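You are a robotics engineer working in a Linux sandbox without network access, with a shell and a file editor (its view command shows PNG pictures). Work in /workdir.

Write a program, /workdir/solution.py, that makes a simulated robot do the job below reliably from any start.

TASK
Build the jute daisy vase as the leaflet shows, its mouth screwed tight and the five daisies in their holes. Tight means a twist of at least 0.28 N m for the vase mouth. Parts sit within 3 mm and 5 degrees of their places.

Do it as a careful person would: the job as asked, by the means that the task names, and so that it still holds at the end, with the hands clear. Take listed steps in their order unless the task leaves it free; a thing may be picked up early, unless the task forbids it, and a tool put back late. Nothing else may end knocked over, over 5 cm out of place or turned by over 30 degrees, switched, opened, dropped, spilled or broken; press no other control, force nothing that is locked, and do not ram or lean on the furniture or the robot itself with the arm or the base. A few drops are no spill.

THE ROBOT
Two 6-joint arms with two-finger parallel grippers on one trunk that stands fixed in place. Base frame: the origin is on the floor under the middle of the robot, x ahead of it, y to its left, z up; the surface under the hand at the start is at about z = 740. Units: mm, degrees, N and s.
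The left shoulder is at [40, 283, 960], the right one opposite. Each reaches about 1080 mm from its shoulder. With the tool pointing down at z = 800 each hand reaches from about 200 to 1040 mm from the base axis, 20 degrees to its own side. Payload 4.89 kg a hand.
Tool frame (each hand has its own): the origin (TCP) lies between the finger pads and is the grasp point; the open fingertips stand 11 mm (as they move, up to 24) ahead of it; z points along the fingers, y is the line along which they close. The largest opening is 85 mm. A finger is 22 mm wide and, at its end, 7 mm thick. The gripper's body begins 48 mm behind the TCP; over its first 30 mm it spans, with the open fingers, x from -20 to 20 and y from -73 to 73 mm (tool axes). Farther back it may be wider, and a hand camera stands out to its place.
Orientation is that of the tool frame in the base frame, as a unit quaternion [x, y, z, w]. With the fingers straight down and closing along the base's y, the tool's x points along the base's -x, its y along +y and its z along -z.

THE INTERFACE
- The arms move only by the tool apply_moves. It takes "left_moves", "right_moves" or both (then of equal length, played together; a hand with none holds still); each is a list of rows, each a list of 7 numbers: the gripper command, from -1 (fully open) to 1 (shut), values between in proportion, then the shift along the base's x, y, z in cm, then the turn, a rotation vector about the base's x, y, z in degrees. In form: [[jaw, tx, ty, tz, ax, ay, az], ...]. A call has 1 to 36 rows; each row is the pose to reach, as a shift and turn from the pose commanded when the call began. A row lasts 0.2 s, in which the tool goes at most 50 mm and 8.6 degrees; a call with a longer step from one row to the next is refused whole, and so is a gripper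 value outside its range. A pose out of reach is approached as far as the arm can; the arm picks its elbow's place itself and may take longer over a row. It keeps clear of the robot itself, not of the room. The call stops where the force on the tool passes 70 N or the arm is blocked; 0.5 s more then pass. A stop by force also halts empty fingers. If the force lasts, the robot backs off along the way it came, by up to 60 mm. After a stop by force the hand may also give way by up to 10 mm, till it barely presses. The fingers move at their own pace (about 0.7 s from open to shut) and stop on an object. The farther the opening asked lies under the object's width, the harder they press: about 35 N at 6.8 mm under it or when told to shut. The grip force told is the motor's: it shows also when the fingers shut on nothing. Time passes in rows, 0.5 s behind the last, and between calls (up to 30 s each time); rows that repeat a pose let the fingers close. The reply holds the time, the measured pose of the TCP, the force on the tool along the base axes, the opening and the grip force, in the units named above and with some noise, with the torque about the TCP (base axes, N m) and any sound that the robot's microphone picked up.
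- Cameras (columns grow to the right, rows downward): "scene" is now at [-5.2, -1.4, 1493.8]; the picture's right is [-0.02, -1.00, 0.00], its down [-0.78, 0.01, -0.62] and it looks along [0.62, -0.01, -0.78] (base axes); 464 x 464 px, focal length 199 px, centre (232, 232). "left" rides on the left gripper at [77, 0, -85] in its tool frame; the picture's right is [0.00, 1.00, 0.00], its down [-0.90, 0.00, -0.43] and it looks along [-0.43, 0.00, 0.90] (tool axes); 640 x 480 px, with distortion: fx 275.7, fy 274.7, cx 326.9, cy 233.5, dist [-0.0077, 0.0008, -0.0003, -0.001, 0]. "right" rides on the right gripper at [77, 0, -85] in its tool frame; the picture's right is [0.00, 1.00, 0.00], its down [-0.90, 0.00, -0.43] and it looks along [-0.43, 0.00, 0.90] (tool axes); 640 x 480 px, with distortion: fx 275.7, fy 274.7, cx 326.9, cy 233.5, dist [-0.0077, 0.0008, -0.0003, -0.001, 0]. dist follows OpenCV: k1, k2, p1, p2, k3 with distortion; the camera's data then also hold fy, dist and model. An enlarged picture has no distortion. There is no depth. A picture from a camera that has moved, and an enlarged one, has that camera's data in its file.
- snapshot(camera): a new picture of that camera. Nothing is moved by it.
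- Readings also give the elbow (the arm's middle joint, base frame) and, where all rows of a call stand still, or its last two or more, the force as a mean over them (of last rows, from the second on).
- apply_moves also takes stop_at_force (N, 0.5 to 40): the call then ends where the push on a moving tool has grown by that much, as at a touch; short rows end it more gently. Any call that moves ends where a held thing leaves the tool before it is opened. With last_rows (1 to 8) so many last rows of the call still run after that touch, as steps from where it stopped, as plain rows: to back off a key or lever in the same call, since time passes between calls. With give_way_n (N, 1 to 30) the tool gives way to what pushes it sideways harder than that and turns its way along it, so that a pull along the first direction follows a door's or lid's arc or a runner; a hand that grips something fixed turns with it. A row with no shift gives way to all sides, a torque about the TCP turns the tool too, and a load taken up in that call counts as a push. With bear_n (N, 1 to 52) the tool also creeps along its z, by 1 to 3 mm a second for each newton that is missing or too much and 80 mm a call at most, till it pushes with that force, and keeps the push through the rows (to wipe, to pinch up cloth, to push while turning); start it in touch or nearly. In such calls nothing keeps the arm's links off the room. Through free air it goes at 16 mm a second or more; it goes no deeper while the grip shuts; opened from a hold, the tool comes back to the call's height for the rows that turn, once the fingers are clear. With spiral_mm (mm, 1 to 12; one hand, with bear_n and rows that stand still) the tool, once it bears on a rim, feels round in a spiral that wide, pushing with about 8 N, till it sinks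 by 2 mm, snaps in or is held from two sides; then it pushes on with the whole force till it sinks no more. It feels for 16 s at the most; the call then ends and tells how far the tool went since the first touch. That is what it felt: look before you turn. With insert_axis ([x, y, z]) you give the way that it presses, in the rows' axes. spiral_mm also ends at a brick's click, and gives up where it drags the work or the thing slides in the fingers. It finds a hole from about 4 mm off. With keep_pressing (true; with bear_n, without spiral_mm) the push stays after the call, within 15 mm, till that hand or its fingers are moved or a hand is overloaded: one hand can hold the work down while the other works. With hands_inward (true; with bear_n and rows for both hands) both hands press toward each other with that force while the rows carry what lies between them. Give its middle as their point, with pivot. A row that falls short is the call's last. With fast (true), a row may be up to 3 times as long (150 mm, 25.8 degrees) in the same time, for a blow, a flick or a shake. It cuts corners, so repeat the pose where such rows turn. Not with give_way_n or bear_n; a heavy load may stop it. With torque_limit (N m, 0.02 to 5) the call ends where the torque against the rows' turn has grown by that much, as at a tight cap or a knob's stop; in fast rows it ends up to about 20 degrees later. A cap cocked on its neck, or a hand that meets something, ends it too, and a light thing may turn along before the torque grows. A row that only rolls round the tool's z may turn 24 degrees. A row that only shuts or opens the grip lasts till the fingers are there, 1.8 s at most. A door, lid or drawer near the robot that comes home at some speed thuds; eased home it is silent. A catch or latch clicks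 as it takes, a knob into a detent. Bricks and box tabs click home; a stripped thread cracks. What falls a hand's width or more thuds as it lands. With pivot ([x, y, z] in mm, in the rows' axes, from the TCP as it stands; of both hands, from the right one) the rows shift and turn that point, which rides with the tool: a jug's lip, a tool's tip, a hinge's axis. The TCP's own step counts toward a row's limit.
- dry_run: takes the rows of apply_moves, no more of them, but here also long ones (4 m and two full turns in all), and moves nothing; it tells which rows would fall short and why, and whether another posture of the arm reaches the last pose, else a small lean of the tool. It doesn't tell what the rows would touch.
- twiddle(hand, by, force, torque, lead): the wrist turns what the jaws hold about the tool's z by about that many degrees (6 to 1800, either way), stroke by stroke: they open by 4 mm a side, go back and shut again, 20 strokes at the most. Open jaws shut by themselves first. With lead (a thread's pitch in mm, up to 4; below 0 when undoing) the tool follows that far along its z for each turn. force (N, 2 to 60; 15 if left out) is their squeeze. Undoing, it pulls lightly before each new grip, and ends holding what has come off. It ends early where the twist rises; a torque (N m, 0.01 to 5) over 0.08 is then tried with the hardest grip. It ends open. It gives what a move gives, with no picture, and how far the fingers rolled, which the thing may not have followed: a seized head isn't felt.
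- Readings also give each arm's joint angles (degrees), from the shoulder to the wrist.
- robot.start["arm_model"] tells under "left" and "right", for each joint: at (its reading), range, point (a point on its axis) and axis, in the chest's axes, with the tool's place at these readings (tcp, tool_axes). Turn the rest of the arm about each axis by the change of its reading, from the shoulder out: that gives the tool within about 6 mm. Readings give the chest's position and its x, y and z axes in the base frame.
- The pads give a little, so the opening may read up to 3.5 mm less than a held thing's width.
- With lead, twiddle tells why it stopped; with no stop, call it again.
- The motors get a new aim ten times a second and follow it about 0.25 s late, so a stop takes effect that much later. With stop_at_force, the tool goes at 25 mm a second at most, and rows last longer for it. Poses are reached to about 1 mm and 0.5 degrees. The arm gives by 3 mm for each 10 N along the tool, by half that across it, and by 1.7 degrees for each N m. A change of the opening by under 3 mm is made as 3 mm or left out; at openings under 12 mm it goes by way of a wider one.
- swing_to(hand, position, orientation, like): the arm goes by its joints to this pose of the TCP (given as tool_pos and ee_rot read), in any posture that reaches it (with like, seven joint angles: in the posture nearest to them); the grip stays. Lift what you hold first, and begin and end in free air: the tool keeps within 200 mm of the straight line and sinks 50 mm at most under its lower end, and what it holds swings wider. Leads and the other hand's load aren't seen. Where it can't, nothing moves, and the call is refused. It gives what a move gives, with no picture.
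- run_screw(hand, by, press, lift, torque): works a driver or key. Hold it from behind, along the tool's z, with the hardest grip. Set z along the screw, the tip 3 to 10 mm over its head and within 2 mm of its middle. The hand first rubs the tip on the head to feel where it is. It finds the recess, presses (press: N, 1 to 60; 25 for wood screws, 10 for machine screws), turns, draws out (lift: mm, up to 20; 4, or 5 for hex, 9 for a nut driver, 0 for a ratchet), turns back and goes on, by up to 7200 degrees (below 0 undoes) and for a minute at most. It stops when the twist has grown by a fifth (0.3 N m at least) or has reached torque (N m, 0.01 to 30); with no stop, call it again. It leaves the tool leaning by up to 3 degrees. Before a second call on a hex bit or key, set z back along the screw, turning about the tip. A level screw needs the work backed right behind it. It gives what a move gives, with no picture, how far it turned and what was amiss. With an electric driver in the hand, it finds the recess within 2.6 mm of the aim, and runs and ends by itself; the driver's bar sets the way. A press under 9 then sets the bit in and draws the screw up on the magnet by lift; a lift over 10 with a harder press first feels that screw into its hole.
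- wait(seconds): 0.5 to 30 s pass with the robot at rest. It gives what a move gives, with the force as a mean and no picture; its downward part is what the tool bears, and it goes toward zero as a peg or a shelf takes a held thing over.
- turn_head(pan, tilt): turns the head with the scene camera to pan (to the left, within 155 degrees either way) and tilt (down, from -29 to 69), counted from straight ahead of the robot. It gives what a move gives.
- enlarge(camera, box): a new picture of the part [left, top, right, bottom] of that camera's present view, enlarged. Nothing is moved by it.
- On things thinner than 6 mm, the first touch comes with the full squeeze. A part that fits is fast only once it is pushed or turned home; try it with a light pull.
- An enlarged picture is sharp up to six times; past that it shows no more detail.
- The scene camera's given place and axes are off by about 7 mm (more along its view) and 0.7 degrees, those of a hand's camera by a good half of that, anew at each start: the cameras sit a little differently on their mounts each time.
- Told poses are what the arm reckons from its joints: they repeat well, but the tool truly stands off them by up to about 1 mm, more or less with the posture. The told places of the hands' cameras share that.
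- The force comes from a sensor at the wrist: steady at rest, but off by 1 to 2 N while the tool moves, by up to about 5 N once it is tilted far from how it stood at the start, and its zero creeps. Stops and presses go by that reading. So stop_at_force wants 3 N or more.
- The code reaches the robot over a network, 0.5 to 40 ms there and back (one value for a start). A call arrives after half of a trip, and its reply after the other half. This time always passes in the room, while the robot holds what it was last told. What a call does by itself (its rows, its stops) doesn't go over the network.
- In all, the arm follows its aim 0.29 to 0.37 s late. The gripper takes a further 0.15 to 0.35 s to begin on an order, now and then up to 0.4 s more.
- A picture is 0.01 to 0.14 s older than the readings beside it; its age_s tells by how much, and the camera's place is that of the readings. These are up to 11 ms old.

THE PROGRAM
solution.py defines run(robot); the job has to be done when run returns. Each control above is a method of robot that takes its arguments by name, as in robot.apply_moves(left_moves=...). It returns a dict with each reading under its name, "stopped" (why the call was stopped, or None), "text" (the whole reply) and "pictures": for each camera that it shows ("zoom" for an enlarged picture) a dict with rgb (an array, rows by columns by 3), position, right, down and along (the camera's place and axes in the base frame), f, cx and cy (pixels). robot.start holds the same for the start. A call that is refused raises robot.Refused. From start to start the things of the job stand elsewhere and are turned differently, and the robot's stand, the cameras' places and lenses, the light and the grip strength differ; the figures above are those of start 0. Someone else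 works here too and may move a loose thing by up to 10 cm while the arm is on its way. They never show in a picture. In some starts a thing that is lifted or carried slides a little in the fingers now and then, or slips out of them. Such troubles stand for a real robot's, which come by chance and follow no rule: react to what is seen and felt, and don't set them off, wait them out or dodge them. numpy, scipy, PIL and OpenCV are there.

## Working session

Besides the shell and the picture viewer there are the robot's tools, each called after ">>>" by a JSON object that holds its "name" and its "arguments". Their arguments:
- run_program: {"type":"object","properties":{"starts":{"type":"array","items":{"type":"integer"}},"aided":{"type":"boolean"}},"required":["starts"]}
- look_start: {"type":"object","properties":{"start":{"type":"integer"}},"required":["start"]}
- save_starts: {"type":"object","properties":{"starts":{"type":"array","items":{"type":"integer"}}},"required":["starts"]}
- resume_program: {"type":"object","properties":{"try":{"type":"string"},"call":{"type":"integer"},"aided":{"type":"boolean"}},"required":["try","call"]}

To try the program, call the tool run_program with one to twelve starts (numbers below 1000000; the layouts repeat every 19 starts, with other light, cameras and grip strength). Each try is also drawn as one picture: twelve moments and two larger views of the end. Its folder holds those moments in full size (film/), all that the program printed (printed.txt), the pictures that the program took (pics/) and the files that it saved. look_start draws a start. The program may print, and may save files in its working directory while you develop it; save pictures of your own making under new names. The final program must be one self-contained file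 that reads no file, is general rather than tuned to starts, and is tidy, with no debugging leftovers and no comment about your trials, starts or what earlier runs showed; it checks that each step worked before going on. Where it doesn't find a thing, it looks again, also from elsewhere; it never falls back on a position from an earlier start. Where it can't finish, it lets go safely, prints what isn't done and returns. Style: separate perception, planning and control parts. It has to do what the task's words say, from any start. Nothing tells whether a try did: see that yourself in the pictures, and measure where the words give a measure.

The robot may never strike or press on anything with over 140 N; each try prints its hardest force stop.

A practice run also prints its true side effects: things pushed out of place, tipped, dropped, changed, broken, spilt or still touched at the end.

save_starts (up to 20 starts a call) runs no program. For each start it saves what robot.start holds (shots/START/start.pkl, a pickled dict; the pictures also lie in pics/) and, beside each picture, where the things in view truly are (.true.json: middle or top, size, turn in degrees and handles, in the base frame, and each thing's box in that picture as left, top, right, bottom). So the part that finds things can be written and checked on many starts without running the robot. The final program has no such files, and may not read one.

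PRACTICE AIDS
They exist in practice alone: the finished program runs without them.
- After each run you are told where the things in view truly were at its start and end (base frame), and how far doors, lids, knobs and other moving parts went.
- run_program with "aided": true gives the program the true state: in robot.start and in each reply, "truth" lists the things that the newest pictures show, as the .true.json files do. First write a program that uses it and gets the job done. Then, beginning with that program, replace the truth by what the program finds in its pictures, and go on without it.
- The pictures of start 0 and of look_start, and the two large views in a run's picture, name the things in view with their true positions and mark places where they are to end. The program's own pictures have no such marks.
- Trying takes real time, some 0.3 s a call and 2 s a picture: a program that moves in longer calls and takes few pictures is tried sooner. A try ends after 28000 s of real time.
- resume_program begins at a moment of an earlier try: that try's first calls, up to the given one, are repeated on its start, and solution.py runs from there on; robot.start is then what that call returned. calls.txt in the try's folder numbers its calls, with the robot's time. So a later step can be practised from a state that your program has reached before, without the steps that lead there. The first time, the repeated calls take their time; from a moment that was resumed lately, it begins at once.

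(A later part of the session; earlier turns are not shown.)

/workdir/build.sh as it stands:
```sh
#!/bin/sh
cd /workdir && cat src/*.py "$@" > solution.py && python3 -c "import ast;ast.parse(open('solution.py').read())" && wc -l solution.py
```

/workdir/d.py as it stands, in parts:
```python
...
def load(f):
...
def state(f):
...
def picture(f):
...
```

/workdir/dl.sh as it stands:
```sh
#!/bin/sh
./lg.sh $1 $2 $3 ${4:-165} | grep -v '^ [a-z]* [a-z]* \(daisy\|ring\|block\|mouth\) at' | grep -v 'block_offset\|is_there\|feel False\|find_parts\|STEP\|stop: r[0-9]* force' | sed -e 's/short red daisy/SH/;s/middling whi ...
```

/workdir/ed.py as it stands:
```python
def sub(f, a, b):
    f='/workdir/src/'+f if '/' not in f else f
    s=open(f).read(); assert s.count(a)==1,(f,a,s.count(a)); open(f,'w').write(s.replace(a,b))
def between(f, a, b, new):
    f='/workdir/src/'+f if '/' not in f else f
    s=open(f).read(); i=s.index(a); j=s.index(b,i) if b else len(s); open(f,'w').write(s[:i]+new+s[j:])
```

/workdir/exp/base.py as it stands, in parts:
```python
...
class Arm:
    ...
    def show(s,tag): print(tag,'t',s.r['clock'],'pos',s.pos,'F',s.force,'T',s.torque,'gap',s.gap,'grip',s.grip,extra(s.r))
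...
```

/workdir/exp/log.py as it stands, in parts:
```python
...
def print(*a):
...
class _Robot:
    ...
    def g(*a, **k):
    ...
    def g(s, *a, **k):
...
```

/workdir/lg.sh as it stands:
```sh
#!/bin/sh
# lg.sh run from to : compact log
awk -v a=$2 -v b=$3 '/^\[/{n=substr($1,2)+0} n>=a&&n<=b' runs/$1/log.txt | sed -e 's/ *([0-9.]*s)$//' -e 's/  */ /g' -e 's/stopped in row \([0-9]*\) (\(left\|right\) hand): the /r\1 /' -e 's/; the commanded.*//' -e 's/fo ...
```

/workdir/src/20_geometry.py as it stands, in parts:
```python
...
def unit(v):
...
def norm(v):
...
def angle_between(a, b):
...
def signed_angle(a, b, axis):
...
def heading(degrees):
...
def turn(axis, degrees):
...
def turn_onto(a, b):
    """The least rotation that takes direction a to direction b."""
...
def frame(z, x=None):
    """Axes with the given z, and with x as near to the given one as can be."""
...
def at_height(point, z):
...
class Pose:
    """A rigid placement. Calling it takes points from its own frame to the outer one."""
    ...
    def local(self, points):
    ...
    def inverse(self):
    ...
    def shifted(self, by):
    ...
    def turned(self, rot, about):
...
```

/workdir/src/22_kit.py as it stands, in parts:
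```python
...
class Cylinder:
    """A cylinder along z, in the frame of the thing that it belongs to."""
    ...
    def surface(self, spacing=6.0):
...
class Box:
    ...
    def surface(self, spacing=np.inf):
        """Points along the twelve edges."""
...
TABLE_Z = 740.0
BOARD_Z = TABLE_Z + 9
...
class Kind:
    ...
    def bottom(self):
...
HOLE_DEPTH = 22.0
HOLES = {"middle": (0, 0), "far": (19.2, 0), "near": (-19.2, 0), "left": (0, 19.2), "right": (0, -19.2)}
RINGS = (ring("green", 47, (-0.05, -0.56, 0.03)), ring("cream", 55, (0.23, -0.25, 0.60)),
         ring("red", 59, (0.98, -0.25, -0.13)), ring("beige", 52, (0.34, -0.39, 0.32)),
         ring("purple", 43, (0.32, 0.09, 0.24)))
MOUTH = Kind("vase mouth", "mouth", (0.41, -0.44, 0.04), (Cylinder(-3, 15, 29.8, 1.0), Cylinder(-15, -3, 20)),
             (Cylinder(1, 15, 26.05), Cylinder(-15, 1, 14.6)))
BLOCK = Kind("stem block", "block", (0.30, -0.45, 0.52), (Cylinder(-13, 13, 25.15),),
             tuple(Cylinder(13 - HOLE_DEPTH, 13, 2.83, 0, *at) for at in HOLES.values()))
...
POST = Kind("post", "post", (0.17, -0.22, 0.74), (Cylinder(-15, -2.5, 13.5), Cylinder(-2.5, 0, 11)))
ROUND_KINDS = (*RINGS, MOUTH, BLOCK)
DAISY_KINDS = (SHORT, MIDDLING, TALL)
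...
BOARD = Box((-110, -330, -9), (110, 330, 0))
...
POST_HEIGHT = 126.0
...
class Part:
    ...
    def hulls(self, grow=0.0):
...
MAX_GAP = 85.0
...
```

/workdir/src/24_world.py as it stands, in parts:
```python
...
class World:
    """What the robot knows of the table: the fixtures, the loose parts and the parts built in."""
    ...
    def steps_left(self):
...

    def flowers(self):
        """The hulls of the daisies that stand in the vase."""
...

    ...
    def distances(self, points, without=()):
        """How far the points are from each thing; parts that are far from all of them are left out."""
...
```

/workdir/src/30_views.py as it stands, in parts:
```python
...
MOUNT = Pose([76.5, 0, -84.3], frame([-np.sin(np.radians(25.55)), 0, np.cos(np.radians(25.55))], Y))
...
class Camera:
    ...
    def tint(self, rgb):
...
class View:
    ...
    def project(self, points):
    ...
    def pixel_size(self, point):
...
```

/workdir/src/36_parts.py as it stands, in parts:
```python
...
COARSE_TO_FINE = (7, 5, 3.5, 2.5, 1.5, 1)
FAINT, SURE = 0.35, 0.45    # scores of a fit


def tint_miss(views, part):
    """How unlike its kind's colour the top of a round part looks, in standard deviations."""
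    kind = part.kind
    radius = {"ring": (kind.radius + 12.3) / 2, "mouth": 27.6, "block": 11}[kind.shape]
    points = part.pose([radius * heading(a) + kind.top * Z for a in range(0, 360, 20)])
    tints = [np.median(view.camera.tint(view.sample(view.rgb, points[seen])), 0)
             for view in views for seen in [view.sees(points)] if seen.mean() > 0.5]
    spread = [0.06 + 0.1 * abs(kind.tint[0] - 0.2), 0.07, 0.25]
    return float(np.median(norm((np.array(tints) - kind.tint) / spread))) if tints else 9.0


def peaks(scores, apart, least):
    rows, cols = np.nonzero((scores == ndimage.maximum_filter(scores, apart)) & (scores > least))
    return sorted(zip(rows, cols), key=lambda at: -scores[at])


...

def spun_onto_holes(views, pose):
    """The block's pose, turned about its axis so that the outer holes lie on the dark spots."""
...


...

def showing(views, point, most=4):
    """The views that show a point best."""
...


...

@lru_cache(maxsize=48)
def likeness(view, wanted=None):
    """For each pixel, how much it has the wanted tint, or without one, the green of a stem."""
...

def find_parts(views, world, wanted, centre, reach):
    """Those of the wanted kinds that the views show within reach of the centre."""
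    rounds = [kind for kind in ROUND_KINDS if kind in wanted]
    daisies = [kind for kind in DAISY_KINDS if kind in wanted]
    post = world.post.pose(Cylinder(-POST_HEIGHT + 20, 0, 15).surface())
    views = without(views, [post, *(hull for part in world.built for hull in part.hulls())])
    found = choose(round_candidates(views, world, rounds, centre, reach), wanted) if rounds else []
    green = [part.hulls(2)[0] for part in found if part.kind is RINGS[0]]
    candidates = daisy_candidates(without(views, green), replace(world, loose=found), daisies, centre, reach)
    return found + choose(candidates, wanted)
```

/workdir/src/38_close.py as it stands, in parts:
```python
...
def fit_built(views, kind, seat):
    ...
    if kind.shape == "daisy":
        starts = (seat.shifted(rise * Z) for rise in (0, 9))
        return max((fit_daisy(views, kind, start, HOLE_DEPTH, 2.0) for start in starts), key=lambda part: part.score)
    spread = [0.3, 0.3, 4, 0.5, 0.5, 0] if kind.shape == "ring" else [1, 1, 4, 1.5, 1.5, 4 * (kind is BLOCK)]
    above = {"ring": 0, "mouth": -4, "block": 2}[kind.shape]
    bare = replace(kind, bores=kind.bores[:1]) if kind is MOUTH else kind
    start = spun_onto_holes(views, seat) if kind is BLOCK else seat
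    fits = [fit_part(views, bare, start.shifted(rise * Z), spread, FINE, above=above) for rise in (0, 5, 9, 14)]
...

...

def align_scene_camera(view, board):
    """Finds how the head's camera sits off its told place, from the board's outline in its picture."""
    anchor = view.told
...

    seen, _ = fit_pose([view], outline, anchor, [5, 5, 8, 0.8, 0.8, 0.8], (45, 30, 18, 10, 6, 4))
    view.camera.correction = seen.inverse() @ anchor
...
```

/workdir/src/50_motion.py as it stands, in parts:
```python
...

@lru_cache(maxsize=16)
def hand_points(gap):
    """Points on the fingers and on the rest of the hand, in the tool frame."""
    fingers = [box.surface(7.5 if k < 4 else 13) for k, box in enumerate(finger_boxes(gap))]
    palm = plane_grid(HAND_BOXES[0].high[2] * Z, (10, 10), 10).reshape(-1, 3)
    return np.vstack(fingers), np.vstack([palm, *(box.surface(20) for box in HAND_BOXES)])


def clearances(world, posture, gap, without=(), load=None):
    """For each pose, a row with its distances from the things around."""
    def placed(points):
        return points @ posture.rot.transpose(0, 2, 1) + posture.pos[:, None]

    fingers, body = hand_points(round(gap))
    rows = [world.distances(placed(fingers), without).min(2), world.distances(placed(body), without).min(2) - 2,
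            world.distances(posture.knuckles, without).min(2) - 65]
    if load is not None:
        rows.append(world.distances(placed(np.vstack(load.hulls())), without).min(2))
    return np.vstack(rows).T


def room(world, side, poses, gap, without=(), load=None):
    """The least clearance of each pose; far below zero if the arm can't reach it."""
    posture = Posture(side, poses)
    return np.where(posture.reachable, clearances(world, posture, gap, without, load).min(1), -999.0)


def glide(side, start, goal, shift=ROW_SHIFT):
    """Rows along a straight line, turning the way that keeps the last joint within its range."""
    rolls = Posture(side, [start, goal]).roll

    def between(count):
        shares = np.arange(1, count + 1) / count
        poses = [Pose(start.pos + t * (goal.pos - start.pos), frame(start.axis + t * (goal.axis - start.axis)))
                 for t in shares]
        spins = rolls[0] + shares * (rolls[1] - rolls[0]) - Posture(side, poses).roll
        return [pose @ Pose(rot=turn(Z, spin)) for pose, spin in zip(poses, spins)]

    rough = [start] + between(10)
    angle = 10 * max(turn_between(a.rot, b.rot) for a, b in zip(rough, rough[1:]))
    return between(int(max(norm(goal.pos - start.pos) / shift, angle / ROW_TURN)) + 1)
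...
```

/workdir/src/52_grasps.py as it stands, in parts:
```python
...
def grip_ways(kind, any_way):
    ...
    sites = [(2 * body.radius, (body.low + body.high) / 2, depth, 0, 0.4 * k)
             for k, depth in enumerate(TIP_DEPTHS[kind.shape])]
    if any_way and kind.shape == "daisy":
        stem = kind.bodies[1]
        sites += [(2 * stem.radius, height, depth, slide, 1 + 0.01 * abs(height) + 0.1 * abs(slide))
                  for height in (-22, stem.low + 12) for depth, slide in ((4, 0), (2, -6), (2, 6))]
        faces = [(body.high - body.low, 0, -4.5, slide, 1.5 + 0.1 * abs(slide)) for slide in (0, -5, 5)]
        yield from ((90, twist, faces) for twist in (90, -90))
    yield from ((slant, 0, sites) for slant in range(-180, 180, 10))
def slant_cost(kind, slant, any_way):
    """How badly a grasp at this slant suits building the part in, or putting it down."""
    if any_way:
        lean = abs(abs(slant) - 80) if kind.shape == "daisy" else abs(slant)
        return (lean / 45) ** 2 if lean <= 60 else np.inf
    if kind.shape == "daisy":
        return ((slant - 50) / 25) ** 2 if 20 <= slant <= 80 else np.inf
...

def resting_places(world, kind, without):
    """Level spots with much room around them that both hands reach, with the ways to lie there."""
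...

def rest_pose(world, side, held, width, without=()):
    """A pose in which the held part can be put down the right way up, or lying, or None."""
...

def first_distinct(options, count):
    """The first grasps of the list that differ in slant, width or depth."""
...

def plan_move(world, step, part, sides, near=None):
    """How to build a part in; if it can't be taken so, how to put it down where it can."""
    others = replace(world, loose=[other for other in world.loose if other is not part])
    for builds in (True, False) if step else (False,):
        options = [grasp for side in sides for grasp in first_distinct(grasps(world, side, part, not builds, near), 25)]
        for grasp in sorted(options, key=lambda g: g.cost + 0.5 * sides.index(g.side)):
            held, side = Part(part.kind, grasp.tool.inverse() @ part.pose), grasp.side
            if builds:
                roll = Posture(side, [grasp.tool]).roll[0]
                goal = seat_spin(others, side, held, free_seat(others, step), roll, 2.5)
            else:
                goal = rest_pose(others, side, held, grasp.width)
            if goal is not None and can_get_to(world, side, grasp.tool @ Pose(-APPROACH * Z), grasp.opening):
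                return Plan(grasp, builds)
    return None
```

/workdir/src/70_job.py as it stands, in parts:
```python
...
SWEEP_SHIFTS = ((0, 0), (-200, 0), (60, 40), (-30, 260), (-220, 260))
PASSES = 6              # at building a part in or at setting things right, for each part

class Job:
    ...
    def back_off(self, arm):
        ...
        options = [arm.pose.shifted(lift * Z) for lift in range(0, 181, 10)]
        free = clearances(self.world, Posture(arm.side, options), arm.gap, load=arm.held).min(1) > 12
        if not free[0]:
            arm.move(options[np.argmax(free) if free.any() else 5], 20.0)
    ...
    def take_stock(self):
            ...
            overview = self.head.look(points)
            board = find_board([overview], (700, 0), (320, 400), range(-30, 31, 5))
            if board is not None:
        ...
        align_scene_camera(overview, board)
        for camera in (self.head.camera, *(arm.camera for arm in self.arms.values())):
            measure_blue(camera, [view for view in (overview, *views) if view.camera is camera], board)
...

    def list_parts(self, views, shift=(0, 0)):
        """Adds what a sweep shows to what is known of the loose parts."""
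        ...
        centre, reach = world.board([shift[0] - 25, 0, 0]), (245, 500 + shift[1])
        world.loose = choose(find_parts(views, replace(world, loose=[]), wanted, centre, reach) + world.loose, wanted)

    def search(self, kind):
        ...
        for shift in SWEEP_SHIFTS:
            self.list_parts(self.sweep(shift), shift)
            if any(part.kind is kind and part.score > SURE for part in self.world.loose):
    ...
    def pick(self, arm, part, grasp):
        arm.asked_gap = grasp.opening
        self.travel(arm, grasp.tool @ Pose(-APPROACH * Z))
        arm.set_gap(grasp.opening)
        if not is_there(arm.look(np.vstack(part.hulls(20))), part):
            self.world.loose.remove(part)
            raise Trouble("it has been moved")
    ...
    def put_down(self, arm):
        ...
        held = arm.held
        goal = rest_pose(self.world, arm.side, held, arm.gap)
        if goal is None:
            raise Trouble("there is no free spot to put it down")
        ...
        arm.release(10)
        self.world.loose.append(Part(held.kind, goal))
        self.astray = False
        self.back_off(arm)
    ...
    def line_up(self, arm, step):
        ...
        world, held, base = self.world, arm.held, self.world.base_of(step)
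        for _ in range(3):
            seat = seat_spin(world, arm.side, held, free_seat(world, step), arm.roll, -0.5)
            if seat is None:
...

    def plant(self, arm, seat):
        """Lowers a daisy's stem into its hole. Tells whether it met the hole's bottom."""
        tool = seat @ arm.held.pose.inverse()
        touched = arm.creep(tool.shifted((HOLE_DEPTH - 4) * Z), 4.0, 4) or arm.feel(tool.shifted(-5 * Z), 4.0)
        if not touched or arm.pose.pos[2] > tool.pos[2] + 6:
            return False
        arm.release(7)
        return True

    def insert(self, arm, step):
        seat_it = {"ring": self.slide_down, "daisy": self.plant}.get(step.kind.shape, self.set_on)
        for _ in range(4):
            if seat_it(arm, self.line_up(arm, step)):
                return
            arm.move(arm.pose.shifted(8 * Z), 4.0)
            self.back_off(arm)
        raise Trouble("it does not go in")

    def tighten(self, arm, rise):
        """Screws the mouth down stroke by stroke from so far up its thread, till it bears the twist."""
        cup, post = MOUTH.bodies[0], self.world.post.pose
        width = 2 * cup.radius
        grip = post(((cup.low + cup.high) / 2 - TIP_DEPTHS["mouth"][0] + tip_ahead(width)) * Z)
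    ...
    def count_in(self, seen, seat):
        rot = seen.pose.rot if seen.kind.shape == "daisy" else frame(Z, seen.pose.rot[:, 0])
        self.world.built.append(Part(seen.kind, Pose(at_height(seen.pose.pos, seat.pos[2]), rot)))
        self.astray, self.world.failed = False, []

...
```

View /workdir/v.png

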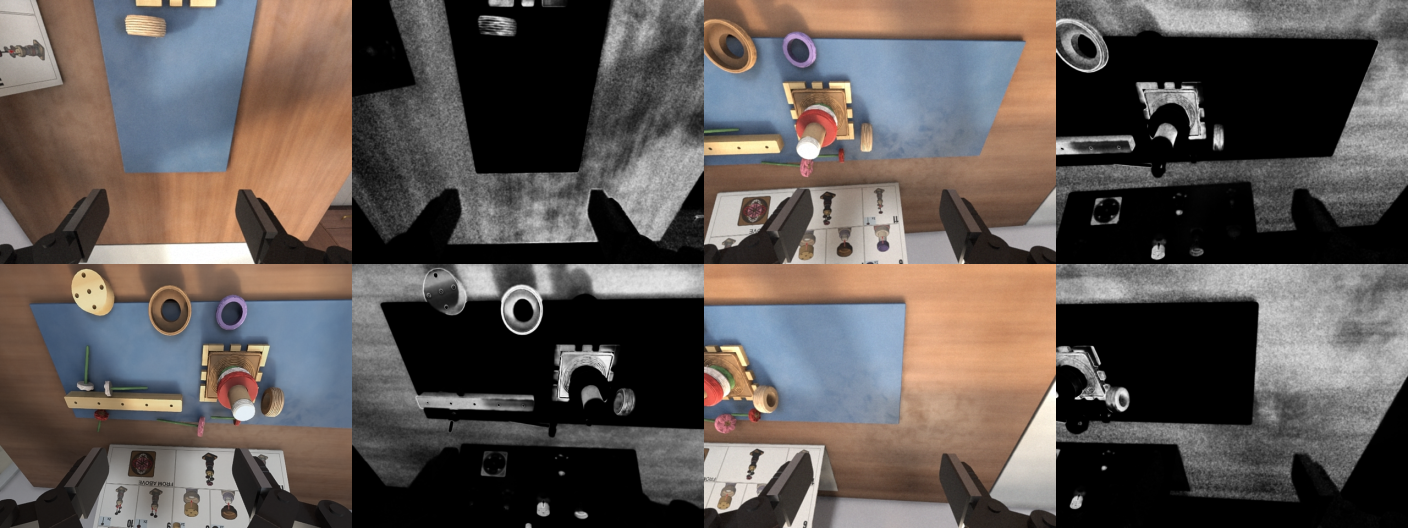

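```bash
cd /workdir && export OMP_NUM_THREADS=1 && cat > t.py <<'E'
from d import *
import re
for run in sorted(glob.glob('runs/02[67]_*')):
    fs=sorted(glob.glob(run+'/d*_fit_built*'),key=lambda f:int(re.findall(r'/d(\d+)_',f)[0]))
    a,r,t=load(fs[-1])
    b=[x for x in t if 'block' in x['name']]
    if not b: continue
    print(run[5:],b[0]['centre'],b[0]['tilt'],b[0]['yaw'],[(x['name'][:2],(np.array(x['centre'])-b[0]['centre'])[:2].astype(int).tolist(),x['tilt']) for x in t if 'dais' in x['name'] and x['centre'][2]>890])
print(t[0])
E
python3 t.py; ./dl.sh 027_start10 440 480 190;  ./dl.sh 027_start6 425 445 190; ./lg.sh 027_start5 125 135 190
```

```text
026_start0 [674.0, 55.0, 889.0] 0 -179.0 [('sh', [1, -20], 3), ('sh', [1, 20], 0), ('mi', [-18, -2], 3), ('mi', [19, -1], 3), ('ta', [1, -2], 3)]
026_start14 [725.0, -45.0, 889.0] 0 -90.0 [('sh', [-1, -19], 3)]
026_start2 [775.0, 55.0, 889.0] 0 0.0 [('sh', [0, 19], 0)]
026_start3 [625.0, -46.0, 889.0] 0 -1.0 [('sh', [0, 20], 2), ('sh', [0, -18], 0), ('mi', [-18, 0], 3), ('mi', [17, 2], 4)]
026_start4 [625.0, 105.0, 889.0] 0 -91.0 [('sh', [0, 20], 3), ('sh', [0, -18], 2)]
026_start7 [725.0, 6.0, 902.0] 80 31.0 [('sh', [-4, -25], 77), ('sh', [17, -12], 85), ('mi', [25, -27], 84)]
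027_start1 [724.0, 56.0, 889.0] 0 0.0 [('sh', [0, 20], 4), ('sh', [0, -20], 3), ('mi', [-18, -1], 4), ('mi', [18, -1], 4), ('ta', [0, 0], 0)]
027_start10 [725.0, 55.0, 889.0] 0 0.0 [('sh', [-1, -18], 3), ('sh', [0, 20], 2), ('mi', [19, -1], 3), ('mi', [-19, 0], 0), ('ta', [2, 3], 5)]
027_start5 [774.0, 106.0, 889.0] 0 0.0 []
027_start6 [675.0, 155.0, 889.0] 0 -90.0 [('sh', [1, -18], 4), ('sh', [0, 20], 0), ('mi', [-18, -2], 4), ('mi', [18, 1], 3), ('ta', [0, 0], 0)]
027_start8 [775.0, 105.0, 889.0] 0 -179.0 [('sh', [-1, -19], 0), ('sh', [0, 20], 4), ('mi', [20, 1], 3), ('mi', [-20, 1], 3), ('ta', [-1, 1], 0)]
027_start9 [554.0, -159.0, 759.0] 16 103.0 []
{'name': 'green wound ring', 'centre': [676.0, 56.0, 774.0], 'size': [47.0, 47.0, 19.0], 'yaw': -106.0, 'tilt': 0, 'foot_top_z': [765.0, 784.0]}
[441 732] fit_built MI at [705.02 54.29 951.21] tilt 0.7 score 0.62 err [-1.04 -1.13 -2.78] tt 0 off [-0.8 -0.39 -3.29]
[441 732] pm TA side -1 builds True slant 80 lean 11 w 42.0 cost 6.3
[445 740] refit TA at [854.43 -172.25 761.91] tilt 84.1 score 0.78 err [0.73 -0.95 0.08] tt 84 moved 1.7
[445 740] pm TA side -1 builds True slant 80 lean 11 w 42.0 cost 5.0
[451 748] grip True gap 32.7 of 42.0 squeeze 10.9
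[456 759] fhd TA at [725.09 53.89 1065.32] tilt 0.8 score 0.80 err [0.69 -0.89 -0.68] tt 1 slid [1.36 -0.2 -1.12] turned [0.1 -0.38 -0.57]
[460 764] fhd TA at [724.05 54.99 1006.23] tilt 0.6 score 0.72 err [0.15 -0.52 0.23] tt 1 slid [-0.29 0.88 -0.03] turned [0.04 -0.39 -0.26]
[466 770] feel True left [-0.29 -0.13 4.52] F [-2.7 1. 2.1] gap 32.7 sq 10.7
[470 773] fit_built TA at [729.73 59.26 977.83] tilt 2.8 score 0.62 err [0.62 0.34 -0.12] tt 5 off [4.71 4.51 -0.67]
[470 773] PRINT The vase is built.
[428 727] fhd MI at [653.48 157.72 981.28] tilt 0.1 score 0.72 err [-1.53 2.63 -2.72] tt 2 slid [0.02 0.26 -1.21] turned [0.07 -0.1 -0.18]
[434 733] feel True left [-0.24 -0.08 2.05] F [-0.5 0. 5.1] gap 22.8 sq 9.9
[438 736] fit_built MI at [655.51 157.54 960.53] tilt 4.6 score 0.55 err [0.17 2.25 6.64] tt 5 off [1.04 0.66 6.03]
[438 736] pm TA side 1 builds True slant 60 lean 16 w 42.0 cost 1.2
[442 745] refit TA at [778.24 140.71 768.93] tilt 72.5 score 0.78 err [0.92 -0.01 -2.2] tt 73 moved 1.6
[442 745] pm TA side 1 builds True slant 60 lean 15 w 42.0 cost 1.2
[442 745] PRINT TA: there is no free way; looking again.
[128 203] refit purple ring at [749.6 212.19 757.22] tilt 0.4 score 0.88 err [0.6 0.19 -0.78] tt 0 yaw 171.0 moved 0.4
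[128 203] plan_move purple ring side 1 builds True slant 0 lean 0 w 43.0 cost 1.1
[131 207] is_there True 0.95
[132 209] feel False left [0.17 -0.21 -0.31] F [0.3 -0.9 -0.2] gap 59.2 sq 0.0
[133 211] grip False gap 33.3 of 43.0 squeeze 0.0
[134 212] PRINT purple ring: the fingers did not close on it; looking again.
```

```bash
cd /workdir && export OMP_NUM_THREADS=1 && sed -n '440,444p' runs/027_start6/calls.txt | cut -c1-200; cat > t.py <<'E'
from d import *
w=state('runs/027_start6/s438.pkl'); st=w.steps_left()[0]; part=w.loose[0]
pl=plan_move(w,st,part,[1,-1]); g=pl.grasp
a,r,t=load(glob.glob('runs/027_start6/d442_refit*')[0])
now=a[0][1].told@MOUNT.inverse()
part.pose=r.pose
pl=plan_move(w,st,part,[1],g.tool); g=pl.grasp; ap=g.tool@Pose(-APPROACH*Z)
print(now.pos,ap.pos,g.opening,w.leaflet.pos,w.post.pose.pos)
for gap in (85,g.opening):
    print(gap,room(w,1,[now,ap],gap),[route(w,1,a,b,gap) is not None for a,b in ((now,ap),(now,home(1)),(home(1),ap))])
    print(clearances(w,Posture(1,[ap]),gap))
E
python3 t.py
```

```text
440 742.0 s enlarge
441 744.6 s apply_moves
442 744.6 s enlarge
443 749.5 s apply_moves
444 752.0 s apply_moves
[800.69 156.77 864.48] [782.87 127.4  819.85] 58.0 [862.5  227.32 740.  ] [674.04 156.1  875.  ]
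85 [23.69 16.44] [False, True, False]
[[ 58.72  50.11  76.1   29.72  21.22 123.77  38.38  48.98  34.39  27.44  25.44  22.85  16.44  22.86  38.8   52.09  28.79  57.86 108.43 103.29  98.77  39.8   31.03 123.19  78.47  63.69  49.35  39.48
   21.49  27.93  39.7   52.97  33.98  63.   186.49 181.76 169.98 117.14  65.15 109.3   73.04  74.08  46.79  58.23]]
58.0 [33.67 21.49] [True, True, True]
[[ 48.87  42.55  69.94  41.38  32.36 137.9   22.81  52.28  41.11  36.44  30.25  34.45  28.43  35.05  52.16  65.64  41.14  70.58 108.43 103.29  98.77  39.8   31.03 123.19  78.47  63.69  49.35  39.48
   21.49  27.93  39.7   52.97  33.98  63.   186.49 181.76 169.98 117.14  65.15 109.3   73.04  74.08  46.79  58.23]]
```

```bash
cd /workdir && export OMP_NUM_THREADS=1 && cat > e.py <<'E'
from ed import *
f='70_job.py'
# head camera
sub('38_close.py','''def align_scene_camera(view, board):
    """Finds how the head's camera sits off its told place, from the board's outline in its picture."""''','''def align_scene_camera(view, board, shown):
    """Finds how the head's camera sits off its told place, from where its picture has shown the board."""''')
sub('38_close.py','''    seen, _ = fit_pose([view], outline, anchor, [5, 5, 8, 0.8, 0.8, 0.8], (45, 30, 18, 10, 6, 4))''',
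'''    start = anchor.turned(turn_onto(board.pos - anchor.pos, shown.pos - anchor.pos), anchor.pos)
    seen, _ = fit_pose([view], outline, start, [5, 5, 8, 0.8, 0.8, 0.8], (18, 10, 6, 4))''')
between(f,'''            board = find_board([overview]''','''        for camera in (self.head.camera''','''            rough = find_board([overview], (700, 0), (320, 400), range(-30, 31, 5))
            if rough is not None:
                break
        else:
            raise Unfinished("the board is not in sight")
        self.world = World(rough, Part(POST, rough.shifted(POST_HEIGHT * Z)))
        views = self.sweep()
        calibrate(views, rough(plane_grid([30, 0, 6], (230, 480), 0.8)))
        for arm in self.arms.values():
            refine_by_fingers(arm.camera, [view for view in views if view.camera is arm.camera])
        for view in views:
            view.pose = view.told @ view.camera.correction
        yaw = signed_angle(X, rough.rot[:, 0], Z)
        board = fit_board(views, find_board(views, rough.pos, (50, 50), yaw + np.arange(-6, 7, 2)) or rough)
        align_scene_camera(overview, board, rough)
''')
sub(f,'''        arm.asked_gap = grasp.opening
        self.travel(arm, grasp.tool @ Pose(-APPROACH * Z))
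        arm.set_gap(grasp.opening)
''','''        arm.set_gap(grasp.opening)
        self.travel(arm, grasp.tool @ Pose(-APPROACH * Z))
''')
sub(f,'''        free = clearances(self.world, Posture(arm.side, options), arm.gap, load=arm.held).min(1) > 12
''','''        gap = arm.gap if arm.held else MAX_GAP
        free = clearances(self.world, Posture(arm.side, options), gap, load=arm.held).min(1) > 12
''')
between(f,'    def plant(','    def insert(','''    def plant(self, arm, seat):
        """Lowers a daisy's stem into its hole, trying round about as long as the tip meets the block.

        Tells whether it met the hole's bottom.
        """
        tool = seat @ arm.held.pose.inverse()
        level = frame(Z, np.cross(tool.rot[:, 1], Z))
        for spot in TIP_TRIALS:
            aim = tool.shifted(level[:, :2] @ spot)
            if any(spot):
                above = arm.pose.pos[2] + 3.5
                arm.play([Pose(at_height(pose.pos, above), tool.rot) for pose in (arm.pose, arm.pose, aim, aim)])
            if not arm.creep(aim.shifted((HOLE_DEPTH - 5) * Z), 4.0, 4):
                break
        else:
            return False
        if not arm.feel(aim.shifted(-5 * Z), 4.0) or arm.pose.pos[2] > aim.pos[2] + 6:
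            return False
        arm.release(7)
        return True

''')
sub(f,'''PASSES = 6 ''','''TIP_TRIALS = ((0, 0), (2.2, 0), (-2.2, 0), (1.1, 1.9), (-1.1, -1.9), (-1.1, 1.9), (1.1, -1.9), (4.4, 0), (-4.4, 0))
PASSES = 6 ''')
sub(f,'''        for _ in range(4):
            if seat_it(''','''        for _ in range(3):
            if seat_it(''')
sub(f,'''        rot = seen.pose.rot if seen.kind.shape == "daisy" else frame(Z, seen.pose.rot[:, 0])
        self.world.built.append(Part(seen.kind, Pose(at_height(seen.pose.pos, seat.pos[2]), rot)))
''','''        pos = at_height(seen.pose.pos, seat.pos[2])
        axis = pos - seat(seen.kind.bottom * Z) if seen.kind.shape == "daisy" else Z
        self.world.built.append(Part(seen.kind, Pose(pos, frame(axis, seen.pose.rot[:, 0]))))
''')
sub('38_close.py','''        starts = (seat.shifted(rise * Z) for rise in (0, 9))
        return max((fit_daisy(views, kind, start, HOLE_DEPTH, 2.0) for start in starts), key=lambda part: part.score)
''','''        return fit_daisy(views, kind, seat, HOLE_DEPTH, 2.0)
''')
sub('38_close.py','(11, 7)','(11, 9)')
# ---- putting down, turning over ----
g='52_grasps.py'
between(g,'def resting_places(','def first_distinct(','''def free_spots(world, kind):
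    """Level spots with much room around them that both hands reach."""
    spots = world.grounded(world.board(plane_grid([-60, 0, 0], (150, 300), 20.0).reshape(-1, 3)))
    beyond = (np.abs(world.board.local(spots)[:, :2]) - BOARD.high[:2]).max(1)
    size = max(kind.radius, (kind.top - kind.bottom) / 2)
    space = world.distances(spots + 12 * Z)[1:].min(0) - size
    stretch = np.max([Posture(side, [Pose(spot, DOWN) for spot in spots]).stretch for side in (LEFT, RIGHT)], 0)
    worth = np.minimum(space, 75) - 0.3 * np.maximum(stretch - 700, 0) - 0.04 * norm(spots - world.board.pos)
    worth -= 999 * (np.abs(beyond) < size + 8)
    for _ in range(3):
        spot = spots[np.argmax(worth)]
        worth -= 999 * (norm(spots - spot) < 50)
        yield spot


def rest_tilts(kind, handy):
    """How far a part's axis is off the upright when it lies handy for building in, or just anyhow."""
    if kind.shape == "daisy":
        stem = kind.bodies[1]
        return [np.degrees(np.arctan2(stem.high - stem.low, kind.radius - stem.radius)) if handy else 40]
    return [0, 180][:1 + (kind.shape == "ring")] if handy else [90]


def laid(kind, spot, axis):
    """The pose in which a part with its axis this way touches a level spot."""
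    hull = np.vstack(Part(kind, Pose(rot=frame(axis))).hulls())
    return Pose(spot - at_height((hull.min(0) + hull.max(0)) / 2, hull[:, 2].min() - 0.5), frame(axis))


def rest_pose(world, side, held, width, handy):
    """A pose in which the held part can be put down, or None."""
    kind = held.kind
    tools = [Pose(rot=turn(Z, yaw) @ turn(Y, tilt) @ turn(Z, spin)) @ held.pose.inverse()
             for tilt in rest_tilts(kind, handy) for yaw in range(0, 360, 30) for spin in range(0, 360, 15)[:24 if tilt % 180 else 1]]
    for spot, drop in product(free_spots(world, kind), (0, 4, 10)):
        pass
    return None


''')
between(g,'def rest_pose(','def first_distinct(','''def rest_pose(world, side, held, width, handy):
    """A pose in which the held part can be put down, or let drop a little, or None."""
    kind = held.kind
    axes = [turn(Z, yaw) @ turn(Y, tilt) @ Z for tilt in rest_tilts(kind, handy) for yaw in range(0, 360, 30)]
    for drop, spot in product((0, 4, 10), free_spots(world, kind)):
        lying = [laid(kind, spot + drop * Z, axis) for axis in np.unique(np.round(axes, 6) + 0.0, axis=0)]
        options = [pose @ Pose(rot=turn(Z, spin)) for pose in lying for spin in range(0, 360, 15)]
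        tools = [option @ held.pose.inverse() for option in options]
        posture = Posture(side, tools)
        lean = angle_between(posture.rot[:, :, 2], -Z)
        costs = (lean / 45) ** 2 + (posture.rot[:, 2, 1] / 0.2) ** 2 + (posture.roll / 150) ** 4
        order = [k for k in np.argsort(costs) if posture.reachable[k] and lean[k] < 65 and costs[k] < 9][:30]
        if order:
            free = np.min([room(world, side, [tools[k] for k in order], gap) for gap in (width, width + 12)], 0)
            if free.max() > 1.5:
                return options[order[np.argmax(free > 1.5)]]
    return None


''')
between(g,'def plan_move(',None,'''def plan_move(world, step, part, sides, near=None):
    """How to build a part in; if it can't be taken so, how to put it down where it can, or can be turned over."""
    others = replace(world, loose=[other for other in world.loose if other is not part])
    for builds in (True, False) if step else (False,):
        options = [grasp for side in sides for grasp in first_distinct(grasps(world, side, part, not builds, near), 25)]
        options.sort(key=lambda grasp: grasp.cost + 0.5 * sides.index(grasp.side))
        for handy, grasp in product((True, False)[:2 - builds], options):
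            held, side = Part(part.kind, grasp.tool.inverse() @ part.pose), grasp.side
            if builds:
                goal = seat_spin(others, side, held, free_seat(others, step), Posture(side, [grasp.tool]).roll[0], 2.5)
            else:
                goal = rest_pose(others, side, held, grasp.width, handy)
            if goal is not None and can_get_to(world, side, grasp.tool @ Pose(-APPROACH * Z), grasp.opening):
                return Plan(grasp, builds)
    return None


''')
sub(g,'''    if any_way:
        lean = abs(abs(slant) - 80) if kind.shape == "daisy" else abs(slant)
        return (lean / 45) ** 2 if lean <= 60 else np.inf
''','''    if any_way and kind.shape == "daisy":
        return ((abs(slant) - 80) / 45) ** 2 if 20 <= abs(slant) <= 140 else np.inf
    if any_way:
        off = min(abs(slant), 180 - abs(slant)) if kind.shape == "ring" else abs(slant)
        return (off / 45) ** 2 if off <= 150 else np.inf
''')
sub(g,'''             for k, depth in enumerate(TIP_DEPTHS[kind.shape])]''','''             for k, depth in enumerate(TIP_DEPTHS["ring" if any_way and kind is BLOCK else kind.shape])]''')
sub('24_world.py','''    def flowers(self):''','''    def grounded(self, points):
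        """The points on the board or the table that lie under the given ones."""
        on_board = np.all(np.abs(self.board.local(points)[..., :2]) < BOARD.high[:2], -1)
        return points * [1, 1, 0] + np.where(on_board, BOARD_Z, TABLE_Z)[..., None] * Z

    def flowers(self):''')
sub(f,'''        goal = rest_pose(self.world, arm.side, held, arm.gap)
''','''        goal = rest_pose(self.world, arm.side, held, arm.gap, True) or rest_pose(self.world, arm.side, held, arm.gap, False)
''')
sub(f,'''        self.world.loose.append(Part(held.kind, goal))
''','''        self.world.loose.append(Part(held.kind, goal, SURE))
''')
# ---- toppled parts ----
p='36_parts.py'
between(p,'def tint_miss(','def peaks(','''def tint_miss(views, part):
    """How unlike its kind's colour the top of a round part looks, in standard deviations; 0 if it isn't upright."""
    kind = part.kind
    if part.pose.axis[2] < 0.75:
        return 0.0
    radius = {"ring": (kind.radius + 12.3) / 2, "mouth": 27.6, "block": 11}[kind.shape]
    points = part.pose([radius * heading(a) + kind.top * Z for a in range(0, 360, 20)])
    tints = [np.median(view.camera.tint(view.sample(view.rgb, points[seen])), 0)
             for view in views for seen in [view.sees(points)] if seen.mean() > 0.5]
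    spread = [0.06 + 0.1 * abs(kind.tint[0] - 0.2), 0.07, 0.25]
    return float(np.median(norm((np.array(tints) - kind.tint) / spread))) if tints else 9.0


''')
between(p,'def spun_onto_holes(','def showing(','''def turned_over(kind, pose):
    """The other pose in which a round part's first body fills the same room."""
    return pose @ Pose((kind.bodies[0].low + kind.bodies[0].high) * Z, turn(X, 180))


def spun_onto_holes(views, pose):
    """The block's pose, turned about its axis so that the holes lie on dark spots, and how clearly they show."""
    facing = [view for view in views if angle_between(view.pose.pos - pose(BLOCK.top * Z), pose.axis) < 72]
    if not facing:
        return pose, 0.0
    options = [pose @ Pose(rot=turn(Z, spin)) for spin in range(0, 90, 3)]
    holes = np.array([option([[*at, BLOCK.top] for at in HOLES.values()]) for option in options])
    greys = [cv2.GaussianBlur(view.rgb.mean(2), (0, 0), 1.0 / max(view.pixel_size(pose.pos), 0.1)) for view in facing]
    shades = seen_mean(facing, greys, holes)[:, 1:].mean(1) + 5
    return options[np.argmin(shades)], np.log(np.median(shades) / shades.min()) - 0.2


def fit_round(views, kind, start):
    """A round part near the start, which may be the other way up."""
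    if kind is BLOCK:
        rough = fit_part(views, replace(BLOCK, bores=()), start, [5, 5, 2, 4, 4, 0], COARSE_TO_FINE[:4]).pose
        pose, _ = max((spun_onto_holes(views, way) for way in (rough, turned_over(kind, rough))), key=lambda fit: fit[1])
        return fit_part(views, kind, pose, [2, 2, 2, 3, 3, 5], COARSE_TO_FINE[3:])
    starts = [start, turned_over(kind, start)]
    if kind is not MOUTH:
        starts = [max(starts, key=lambda pose: pose.axis[2])]
    return max((fit_part(views, kind, pose, [5, 5, 2, 4, 4, 0], COARSE_TO_FINE) for pose in starts), key=lambda p: p.score)


''')
sub('38_close.py','spun_onto_holes(views, seat) if','spun_onto_holes(views, seat)[0] if')
sub(p,'''@lru_cache(maxsize=48)
def likeness(''','''@lru_cache(maxsize=16)
def edge_field(view):
    """For each pixel, the edges close by: the cosine and sine of twice their direction, and their strength."""
    level = cv2.GaussianBlur(np.log(view.rgb + 20), (0, 0), 1.0)
    twice = np.sum((np.gradient(level, axis=1) + 1j * np.gradient(level, axis=0)) ** 2, 2)
    twice /= np.abs(twice) + 0.04 ** 2
    return cv2.GaussianBlur(np.dstack([twice.real, twice.imag, np.abs(twice)]).astype(np.float32), (0, 0), 1.5)


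def rim_match(views, kind, centres, axis):
    """How well the rims of a round part lie along edges in the views, for each of some centres."""
    body, rot = kind.bodies[0], frame(axis)
    outward = np.array([heading(a) for a in range(0, 360, 20)] * 2) @ rot.T
    ends = np.repeat([1, -1], 18)[:, None] * axis
    points = centres[:, None] + (body.radius - body.bevel) * outward + (body.high - body.low) / 2 * ends
    total, count = 0, 0
    for view in views:
        pixels, sight = view.project(points), view.pose.pos - points
        along = unit(view.project(points + np.cross(axis, outward)) - pixels + 1e-9) @ [1, 1j]
        shown = ((np.sum(sight * ends, -1) > 0) | (np.sum(sight * outward, -1) > 0)) * view.read(view.valid, pixels)
        match = -np.real(view.read(edge_field(view), pixels)[..., :2] @ [1, -1j] * along ** 2)
        total, count = total + (shown * match).sum(1), count + shown.sum(1)
    return total / np.maximum(count, 60)


def toppled_candidates(views, world, kind, centre, reach):
    """Fits of a round part that may lie at any tilt, where there are edges that nothing known explains."""
    body = kind.bodies[0]
    spots = world.grounded(plane_grid(centre, reach, 4.0).reshape(-1, 3))
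    spots = spots[world.distances(spots + 22 * Z)[1:].min(0) > 6]
    busy = [cv2.GaussianBlur(edge_field(view)[..., 2] * view.valid, (0, 0), 9) for view in views]
    spots = spots[np.argsort(-seen_mean(views, busy, spots + 25 * Z, 2))[:2500]]
    tries = []
    for tilt, count in ((0, 1), (22, 6), (45, 12), (68, 16), (90, 24)):
        slope = np.radians(tilt)
        rise = body.radius * np.sin(slope) + (body.high - body.low) / 2 * np.cos(slope)
        for yaw, lift in product(np.arange(0, 180 if tilt == 90 else 360, 360 / count), (0, 9, 18)[:1 + 2 * (tilt < 30)]):
            axis, centres = turn(Z, yaw) @ turn(Y, tilt) @ Z, spots + (rise + lift) * Z
            matches = rim_match(views, kind, centres, axis)
            tries += [(matches[k], centres[k], axis) for k in np.argsort(-matches)[:3]]
    for _, middle, axis in sorted(tries, key=lambda entry: -entry[0])[:16]:
        start = Pose(middle - (body.low + body.high) / 2 * axis, frame(axis))
        near = showing(views, middle)
        if len(near) > 1:
            yield fit_round(near, kind, fit_round(near, kind, start).pose)


@lru_cache(maxsize=48)
def likeness(''')
between(p,'def find_parts(',None,'''def find_parts(views, world, wanted, centre, reach):
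    """Those of the wanted kinds that the views show within reach of the centre."""
    rounds = [kind for kind in ROUND_KINDS if kind in wanted]
    daisies = [kind for kind in DAISY_KINDS if kind in wanted]
    post = world.post.pose(Cylinder(-POST_HEIGHT + 20, 0, 15).surface())
    views = without(views, [post, *(hull for part in world.built for hull in part.hulls())])
    found = choose(round_candidates(views, world, rounds, centre, reach), wanted) if rounds else []
    for kind in rounds:
        clear = [part for part in found if part.score > CLEAR]
        if all(part.kind is not kind for part in clear):
            rest = without(views, [hull for part in clear for hull in part.hulls(1)])
            found = choose([*found, *toppled_candidates(rest, replace(world, loose=clear), kind, centre, reach)], wanted)
    green = [part.hulls(2)[0] for part in found if part.kind is RINGS[0]]
    candidates = daisy_candidates(without(views, green), replace(world, loose=found), daisies, centre, reach)
    return found + choose(candidates, wanted)


''')
sub(p,'''FAINT, SURE = 0.35, 0.45 ''','''FAINT, SURE, CLEAR = 0.35, 0.45, 0.58 ''')
E
python3 e.py; cat > t.py <<'E'
from d import *
import time
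from multiprocessing import Pool
def one(f):
    a,r,t=load(f); v,w,wanted,c,re=a
    post = w.post.pose(Cylinder(-POST_HEIGHT + 20, 0, 15).surface())
    clear=[p for p in r if p.kind in ROUND_KINDS]
    v=without(v,[post,*(h for p in w.built+clear for h in p.hulls(1))])
    t0=time.time(); L=sorted(toppled_candidates(v,replace(w,loose=clear),RINGS[3],c,re),key=lambda p:-p.score)
    return f+' %.0fs\n'%(time.time()-t0)+'\n'.join(f'  {p.pose.pos} {p.pose.axis} {p.score:.2f}' for p in L[:2]+L[-1:])
for s in Pool(2).map(one,sorted(glob.glob('runs/027_start9/d*find_parts*'))[1:7]): print(s)
E
python3 t.py
```

```text
runs/027_start9/d135_find_parts21.pkl 9s
  [715.   129.53 773.72] [0.07 1.   0.  ] 0.85
  [715.   129.53 773.72] [0.07 1.   0.  ] 0.85
  [ 696.45 -125.57  777.87] [0.8  0.46 0.4 ] 0.26
runs/027_start9/d152_find_parts22.pkl 8s
  [200.31 247.44 758.85] [-0.73  0.    0.69] 0.61
  [ 693.09 -105.38  767.25] [ 0.82 -0.    0.58] 0.59
  [691.44 -96.04 773.25] [0.35 0.02 0.94] 0.29
runs/027_start9/d169_find_parts23.pkl 9s
  [715.03 129.6  773.49] [0.08 1.   0.  ] 0.78
  [715.03 129.6  773.49] [0.08 1.   0.  ] 0.78
  [ 709.06 -134.4   784.06] [-0.99 -0.    0.1 ] 0.42
runs/027_start9/d186_find_parts24.pkl 8s
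  [715.18 129.3  773.46] [ 0.05  1.   -0.01] 0.82
  [715.12 129.35 773.47] [-0.06 -1.    0.01] 0.80
  [ 700.34 -127.68  775.05] [ 0.87 -0.36  0.35] 0.39
runs/027_start9/d203_find_parts25.pkl 8s
  [576.22 -51.75 766.47] [-0.    0.14  0.99] 0.61
  [575.54 -51.81 767.13] [0.01 0.12 0.99] 0.61
  [538.66 285.84 764.84] [0.73 0.03 0.69] 0.33
runs/027_start9/d220_find_parts26.pkl 9s
  [714.76 129.35 773.84] [-0.07 -1.    0.  ] 0.83
  [714.76 129.35 773.84] [-0.07 -1.    0.  ] 0.83
  [ 696.32 -133.63  780.68] [0.8  0.49 0.34] 0.27
```

```bash
cd /workdir && export OMP_NUM_THREADS=1 && cat > e.py <<'E'
from ed import *
p='36_parts.py'; f='70_job.py'
between(p,'def find_parts(',None,'''def find_parts(views, world, wanted, centre, reach, lost):
    """Those of the wanted kinds that the views show within reach of the centre. One of a lost kind may lie anyhow."""
    rounds = [kind for kind in ROUND_KINDS if kind in wanted]
    daisies = [kind for kind in DAISY_KINDS if kind in wanted]
    post = world.post.pose(Cylinder(-POST_HEIGHT + 20, 0, 15).surface())
    views = without(views, [post, *(hull for part in world.built for hull in part.hulls())])
    found = choose(round_candidates(views, world, rounds, centre, reach), wanted) if rounds else []
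    clear = [part for part in found if part.score > CLEAR]
    if lost in rounds and all(part.kind is not lost for part in clear):
        rest = without(views, [hull for part in clear for hull in part.hulls(1)])
        found = choose([*found, *toppled_candidates(rest, replace(world, loose=clear), lost, centre, reach)], wanted)
    green = [part.hulls(2)[0] for part in found if part.kind is RINGS[0]]
    candidates = daisy_candidates(without(views, green), replace(world, loose=found), daisies, centre, reach)
    return found + choose(candidates, wanted)


''')
sub(p,'''            yield fit_round(near, kind, fit_round(near, kind, start).pose)
''','''            part = fit_round(near, kind, fit_round(near, kind, start).pose)
            yield Part(kind, part.pose, part.score - 0.2)
''')
sub(f,'def list_parts(self, views, shift=(0, 0)):','def list_parts(self, views, shift=(0, 0), lost=None):')
sub(f,'''        world.loose = choose(find_parts(views, replace(world, loose=[]), wanted, centre, reach) + world.loose, wanted)
''','''        found = find_parts(views, replace(world, loose=[]), wanted, centre, reach, lost)
        world.loose = choose(found + world.loose, wanted)
''')
sub(f,'self.list_parts(self.sweep(shift), shift)','self.list_parts(self.sweep(shift), shift, kind)')
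E
python3 e.py; cat > exp/x_top.py <<'E'

_rt = rest_tilts
_T = [None]
def rest_tilts(kind, handy): return _rt(kind, handy) if _T[0] is None else [_T[0]]
def _relocate(s, kind):
    w = s.world; part = next(p for p in w.loose if p.kind is kind)
    plan = plan_move(w, None, part, [s.side, -s.side])
    arm = s.use(plan.grasp.side)
    seen = refit(s.look_from_two_sides(arm, part, plan.grasp.tool), part)
    if seen.score < SURE: raise Trouble('not there')
    part.pose = seen.pose
    if _T[0] is None and part.pose.axis[2] > 0.9: return True
    plan = plan_move(w, None, part, [arm.side], plan.grasp.tool)
    s.pick(arm, part, plan.grasp); s.put_down(arm)
def _build(s):
    s.take_stock()
    up = s.world.board.pos[0] < 700
    jobs = ((BLOCK, (90, 180) if up else (90,)), (MOUTH, (90, 180) if up else (90,)), (RINGS[2 if up else 0], (90,)))
    for kind, tilts in jobs:
        try:
            for _T[0] in tilts: _relocate(s, kind)
            _T[0] = None
            s.world.loose = [p for p in s.world.loose if p.kind is not kind]; s.search(kind)
            for _ in range(4):
                if _relocate(s, kind): print(kind.name, 'upright'); break
        except Exception as e:
            print(kind.name, _tb.format_exc()[-300:]); s.let_go(s.arms[s.side])
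Job.build = _build
E
./build.sh exp/log.py exp/x_top.py; cat > t.py <<'E'
from d import *
import time
w=state(sorted(glob.glob('runs/027_start9/s*.pkl'))[3]); st=w.steps_left()[0]
part=[p for p in w.loose if p.kind is RINGS[3]][0]; part.pose=Pose([715,129.5,774.5],frame([0.07,1,0]))
def show(part,st=None):
    t=time.time(); pl=plan_move(w,st,part,[1,-1]); g=pl.grasp; held=Part(part.kind,g.tool.inverse()@part.pose)
    o=replace(w,loose=[p for p in w.loose if p is not part])
    goal=rest_pose(o,g.side,held,g.width,True) or rest_pose(o,g.side,held,g.width,False)
    print(part.kind.name,pl.builds,g.slant,round(angle_between(g.tool.axis,-Z)),round(g.cost,1),goal.pos,goal.axis,(goal@held.pose.inverse()).rot[2],round(time.time()-t,1)); return goal
show(part,st)
for k in (BLOCK,MOUTH):
    part=[p for p in w.loose if p.kind is k][0]
    part.pose=laid(k,np.array([640,260,749.]),-Z)
    for _ in range(2): part.pose=show(part)
E
python3 t.py
```

```text
2299 solution.py
beige ring False 40 50 2.3 [525.05 154.95 754.  ] [0. 0. 1.] [-0.64  0.   -0.77] 1.9
stem block False 120 60 11.1 [525.14 154.95 765.47] [ 0.87 -0.5   0.  ] [-0.5  -0.   -0.87] 1.1
stem block False 50 44 4.5 [525.14 154.95 757.5 ] [0. 0. 1.] [-0.77 -0.   -0.64] 2.7
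vase mouth False -150 30 13.5 [525.06 -85.13 770.26] [-1.  0.  0.] [ 0.87  0.   -0.5 ] 0.6
vase mouth False -50 40 2.1 [524.98 -85.05 755.5 ] [0. 0. 1.] [ 0.77  0.   -0.64] 2.8
```

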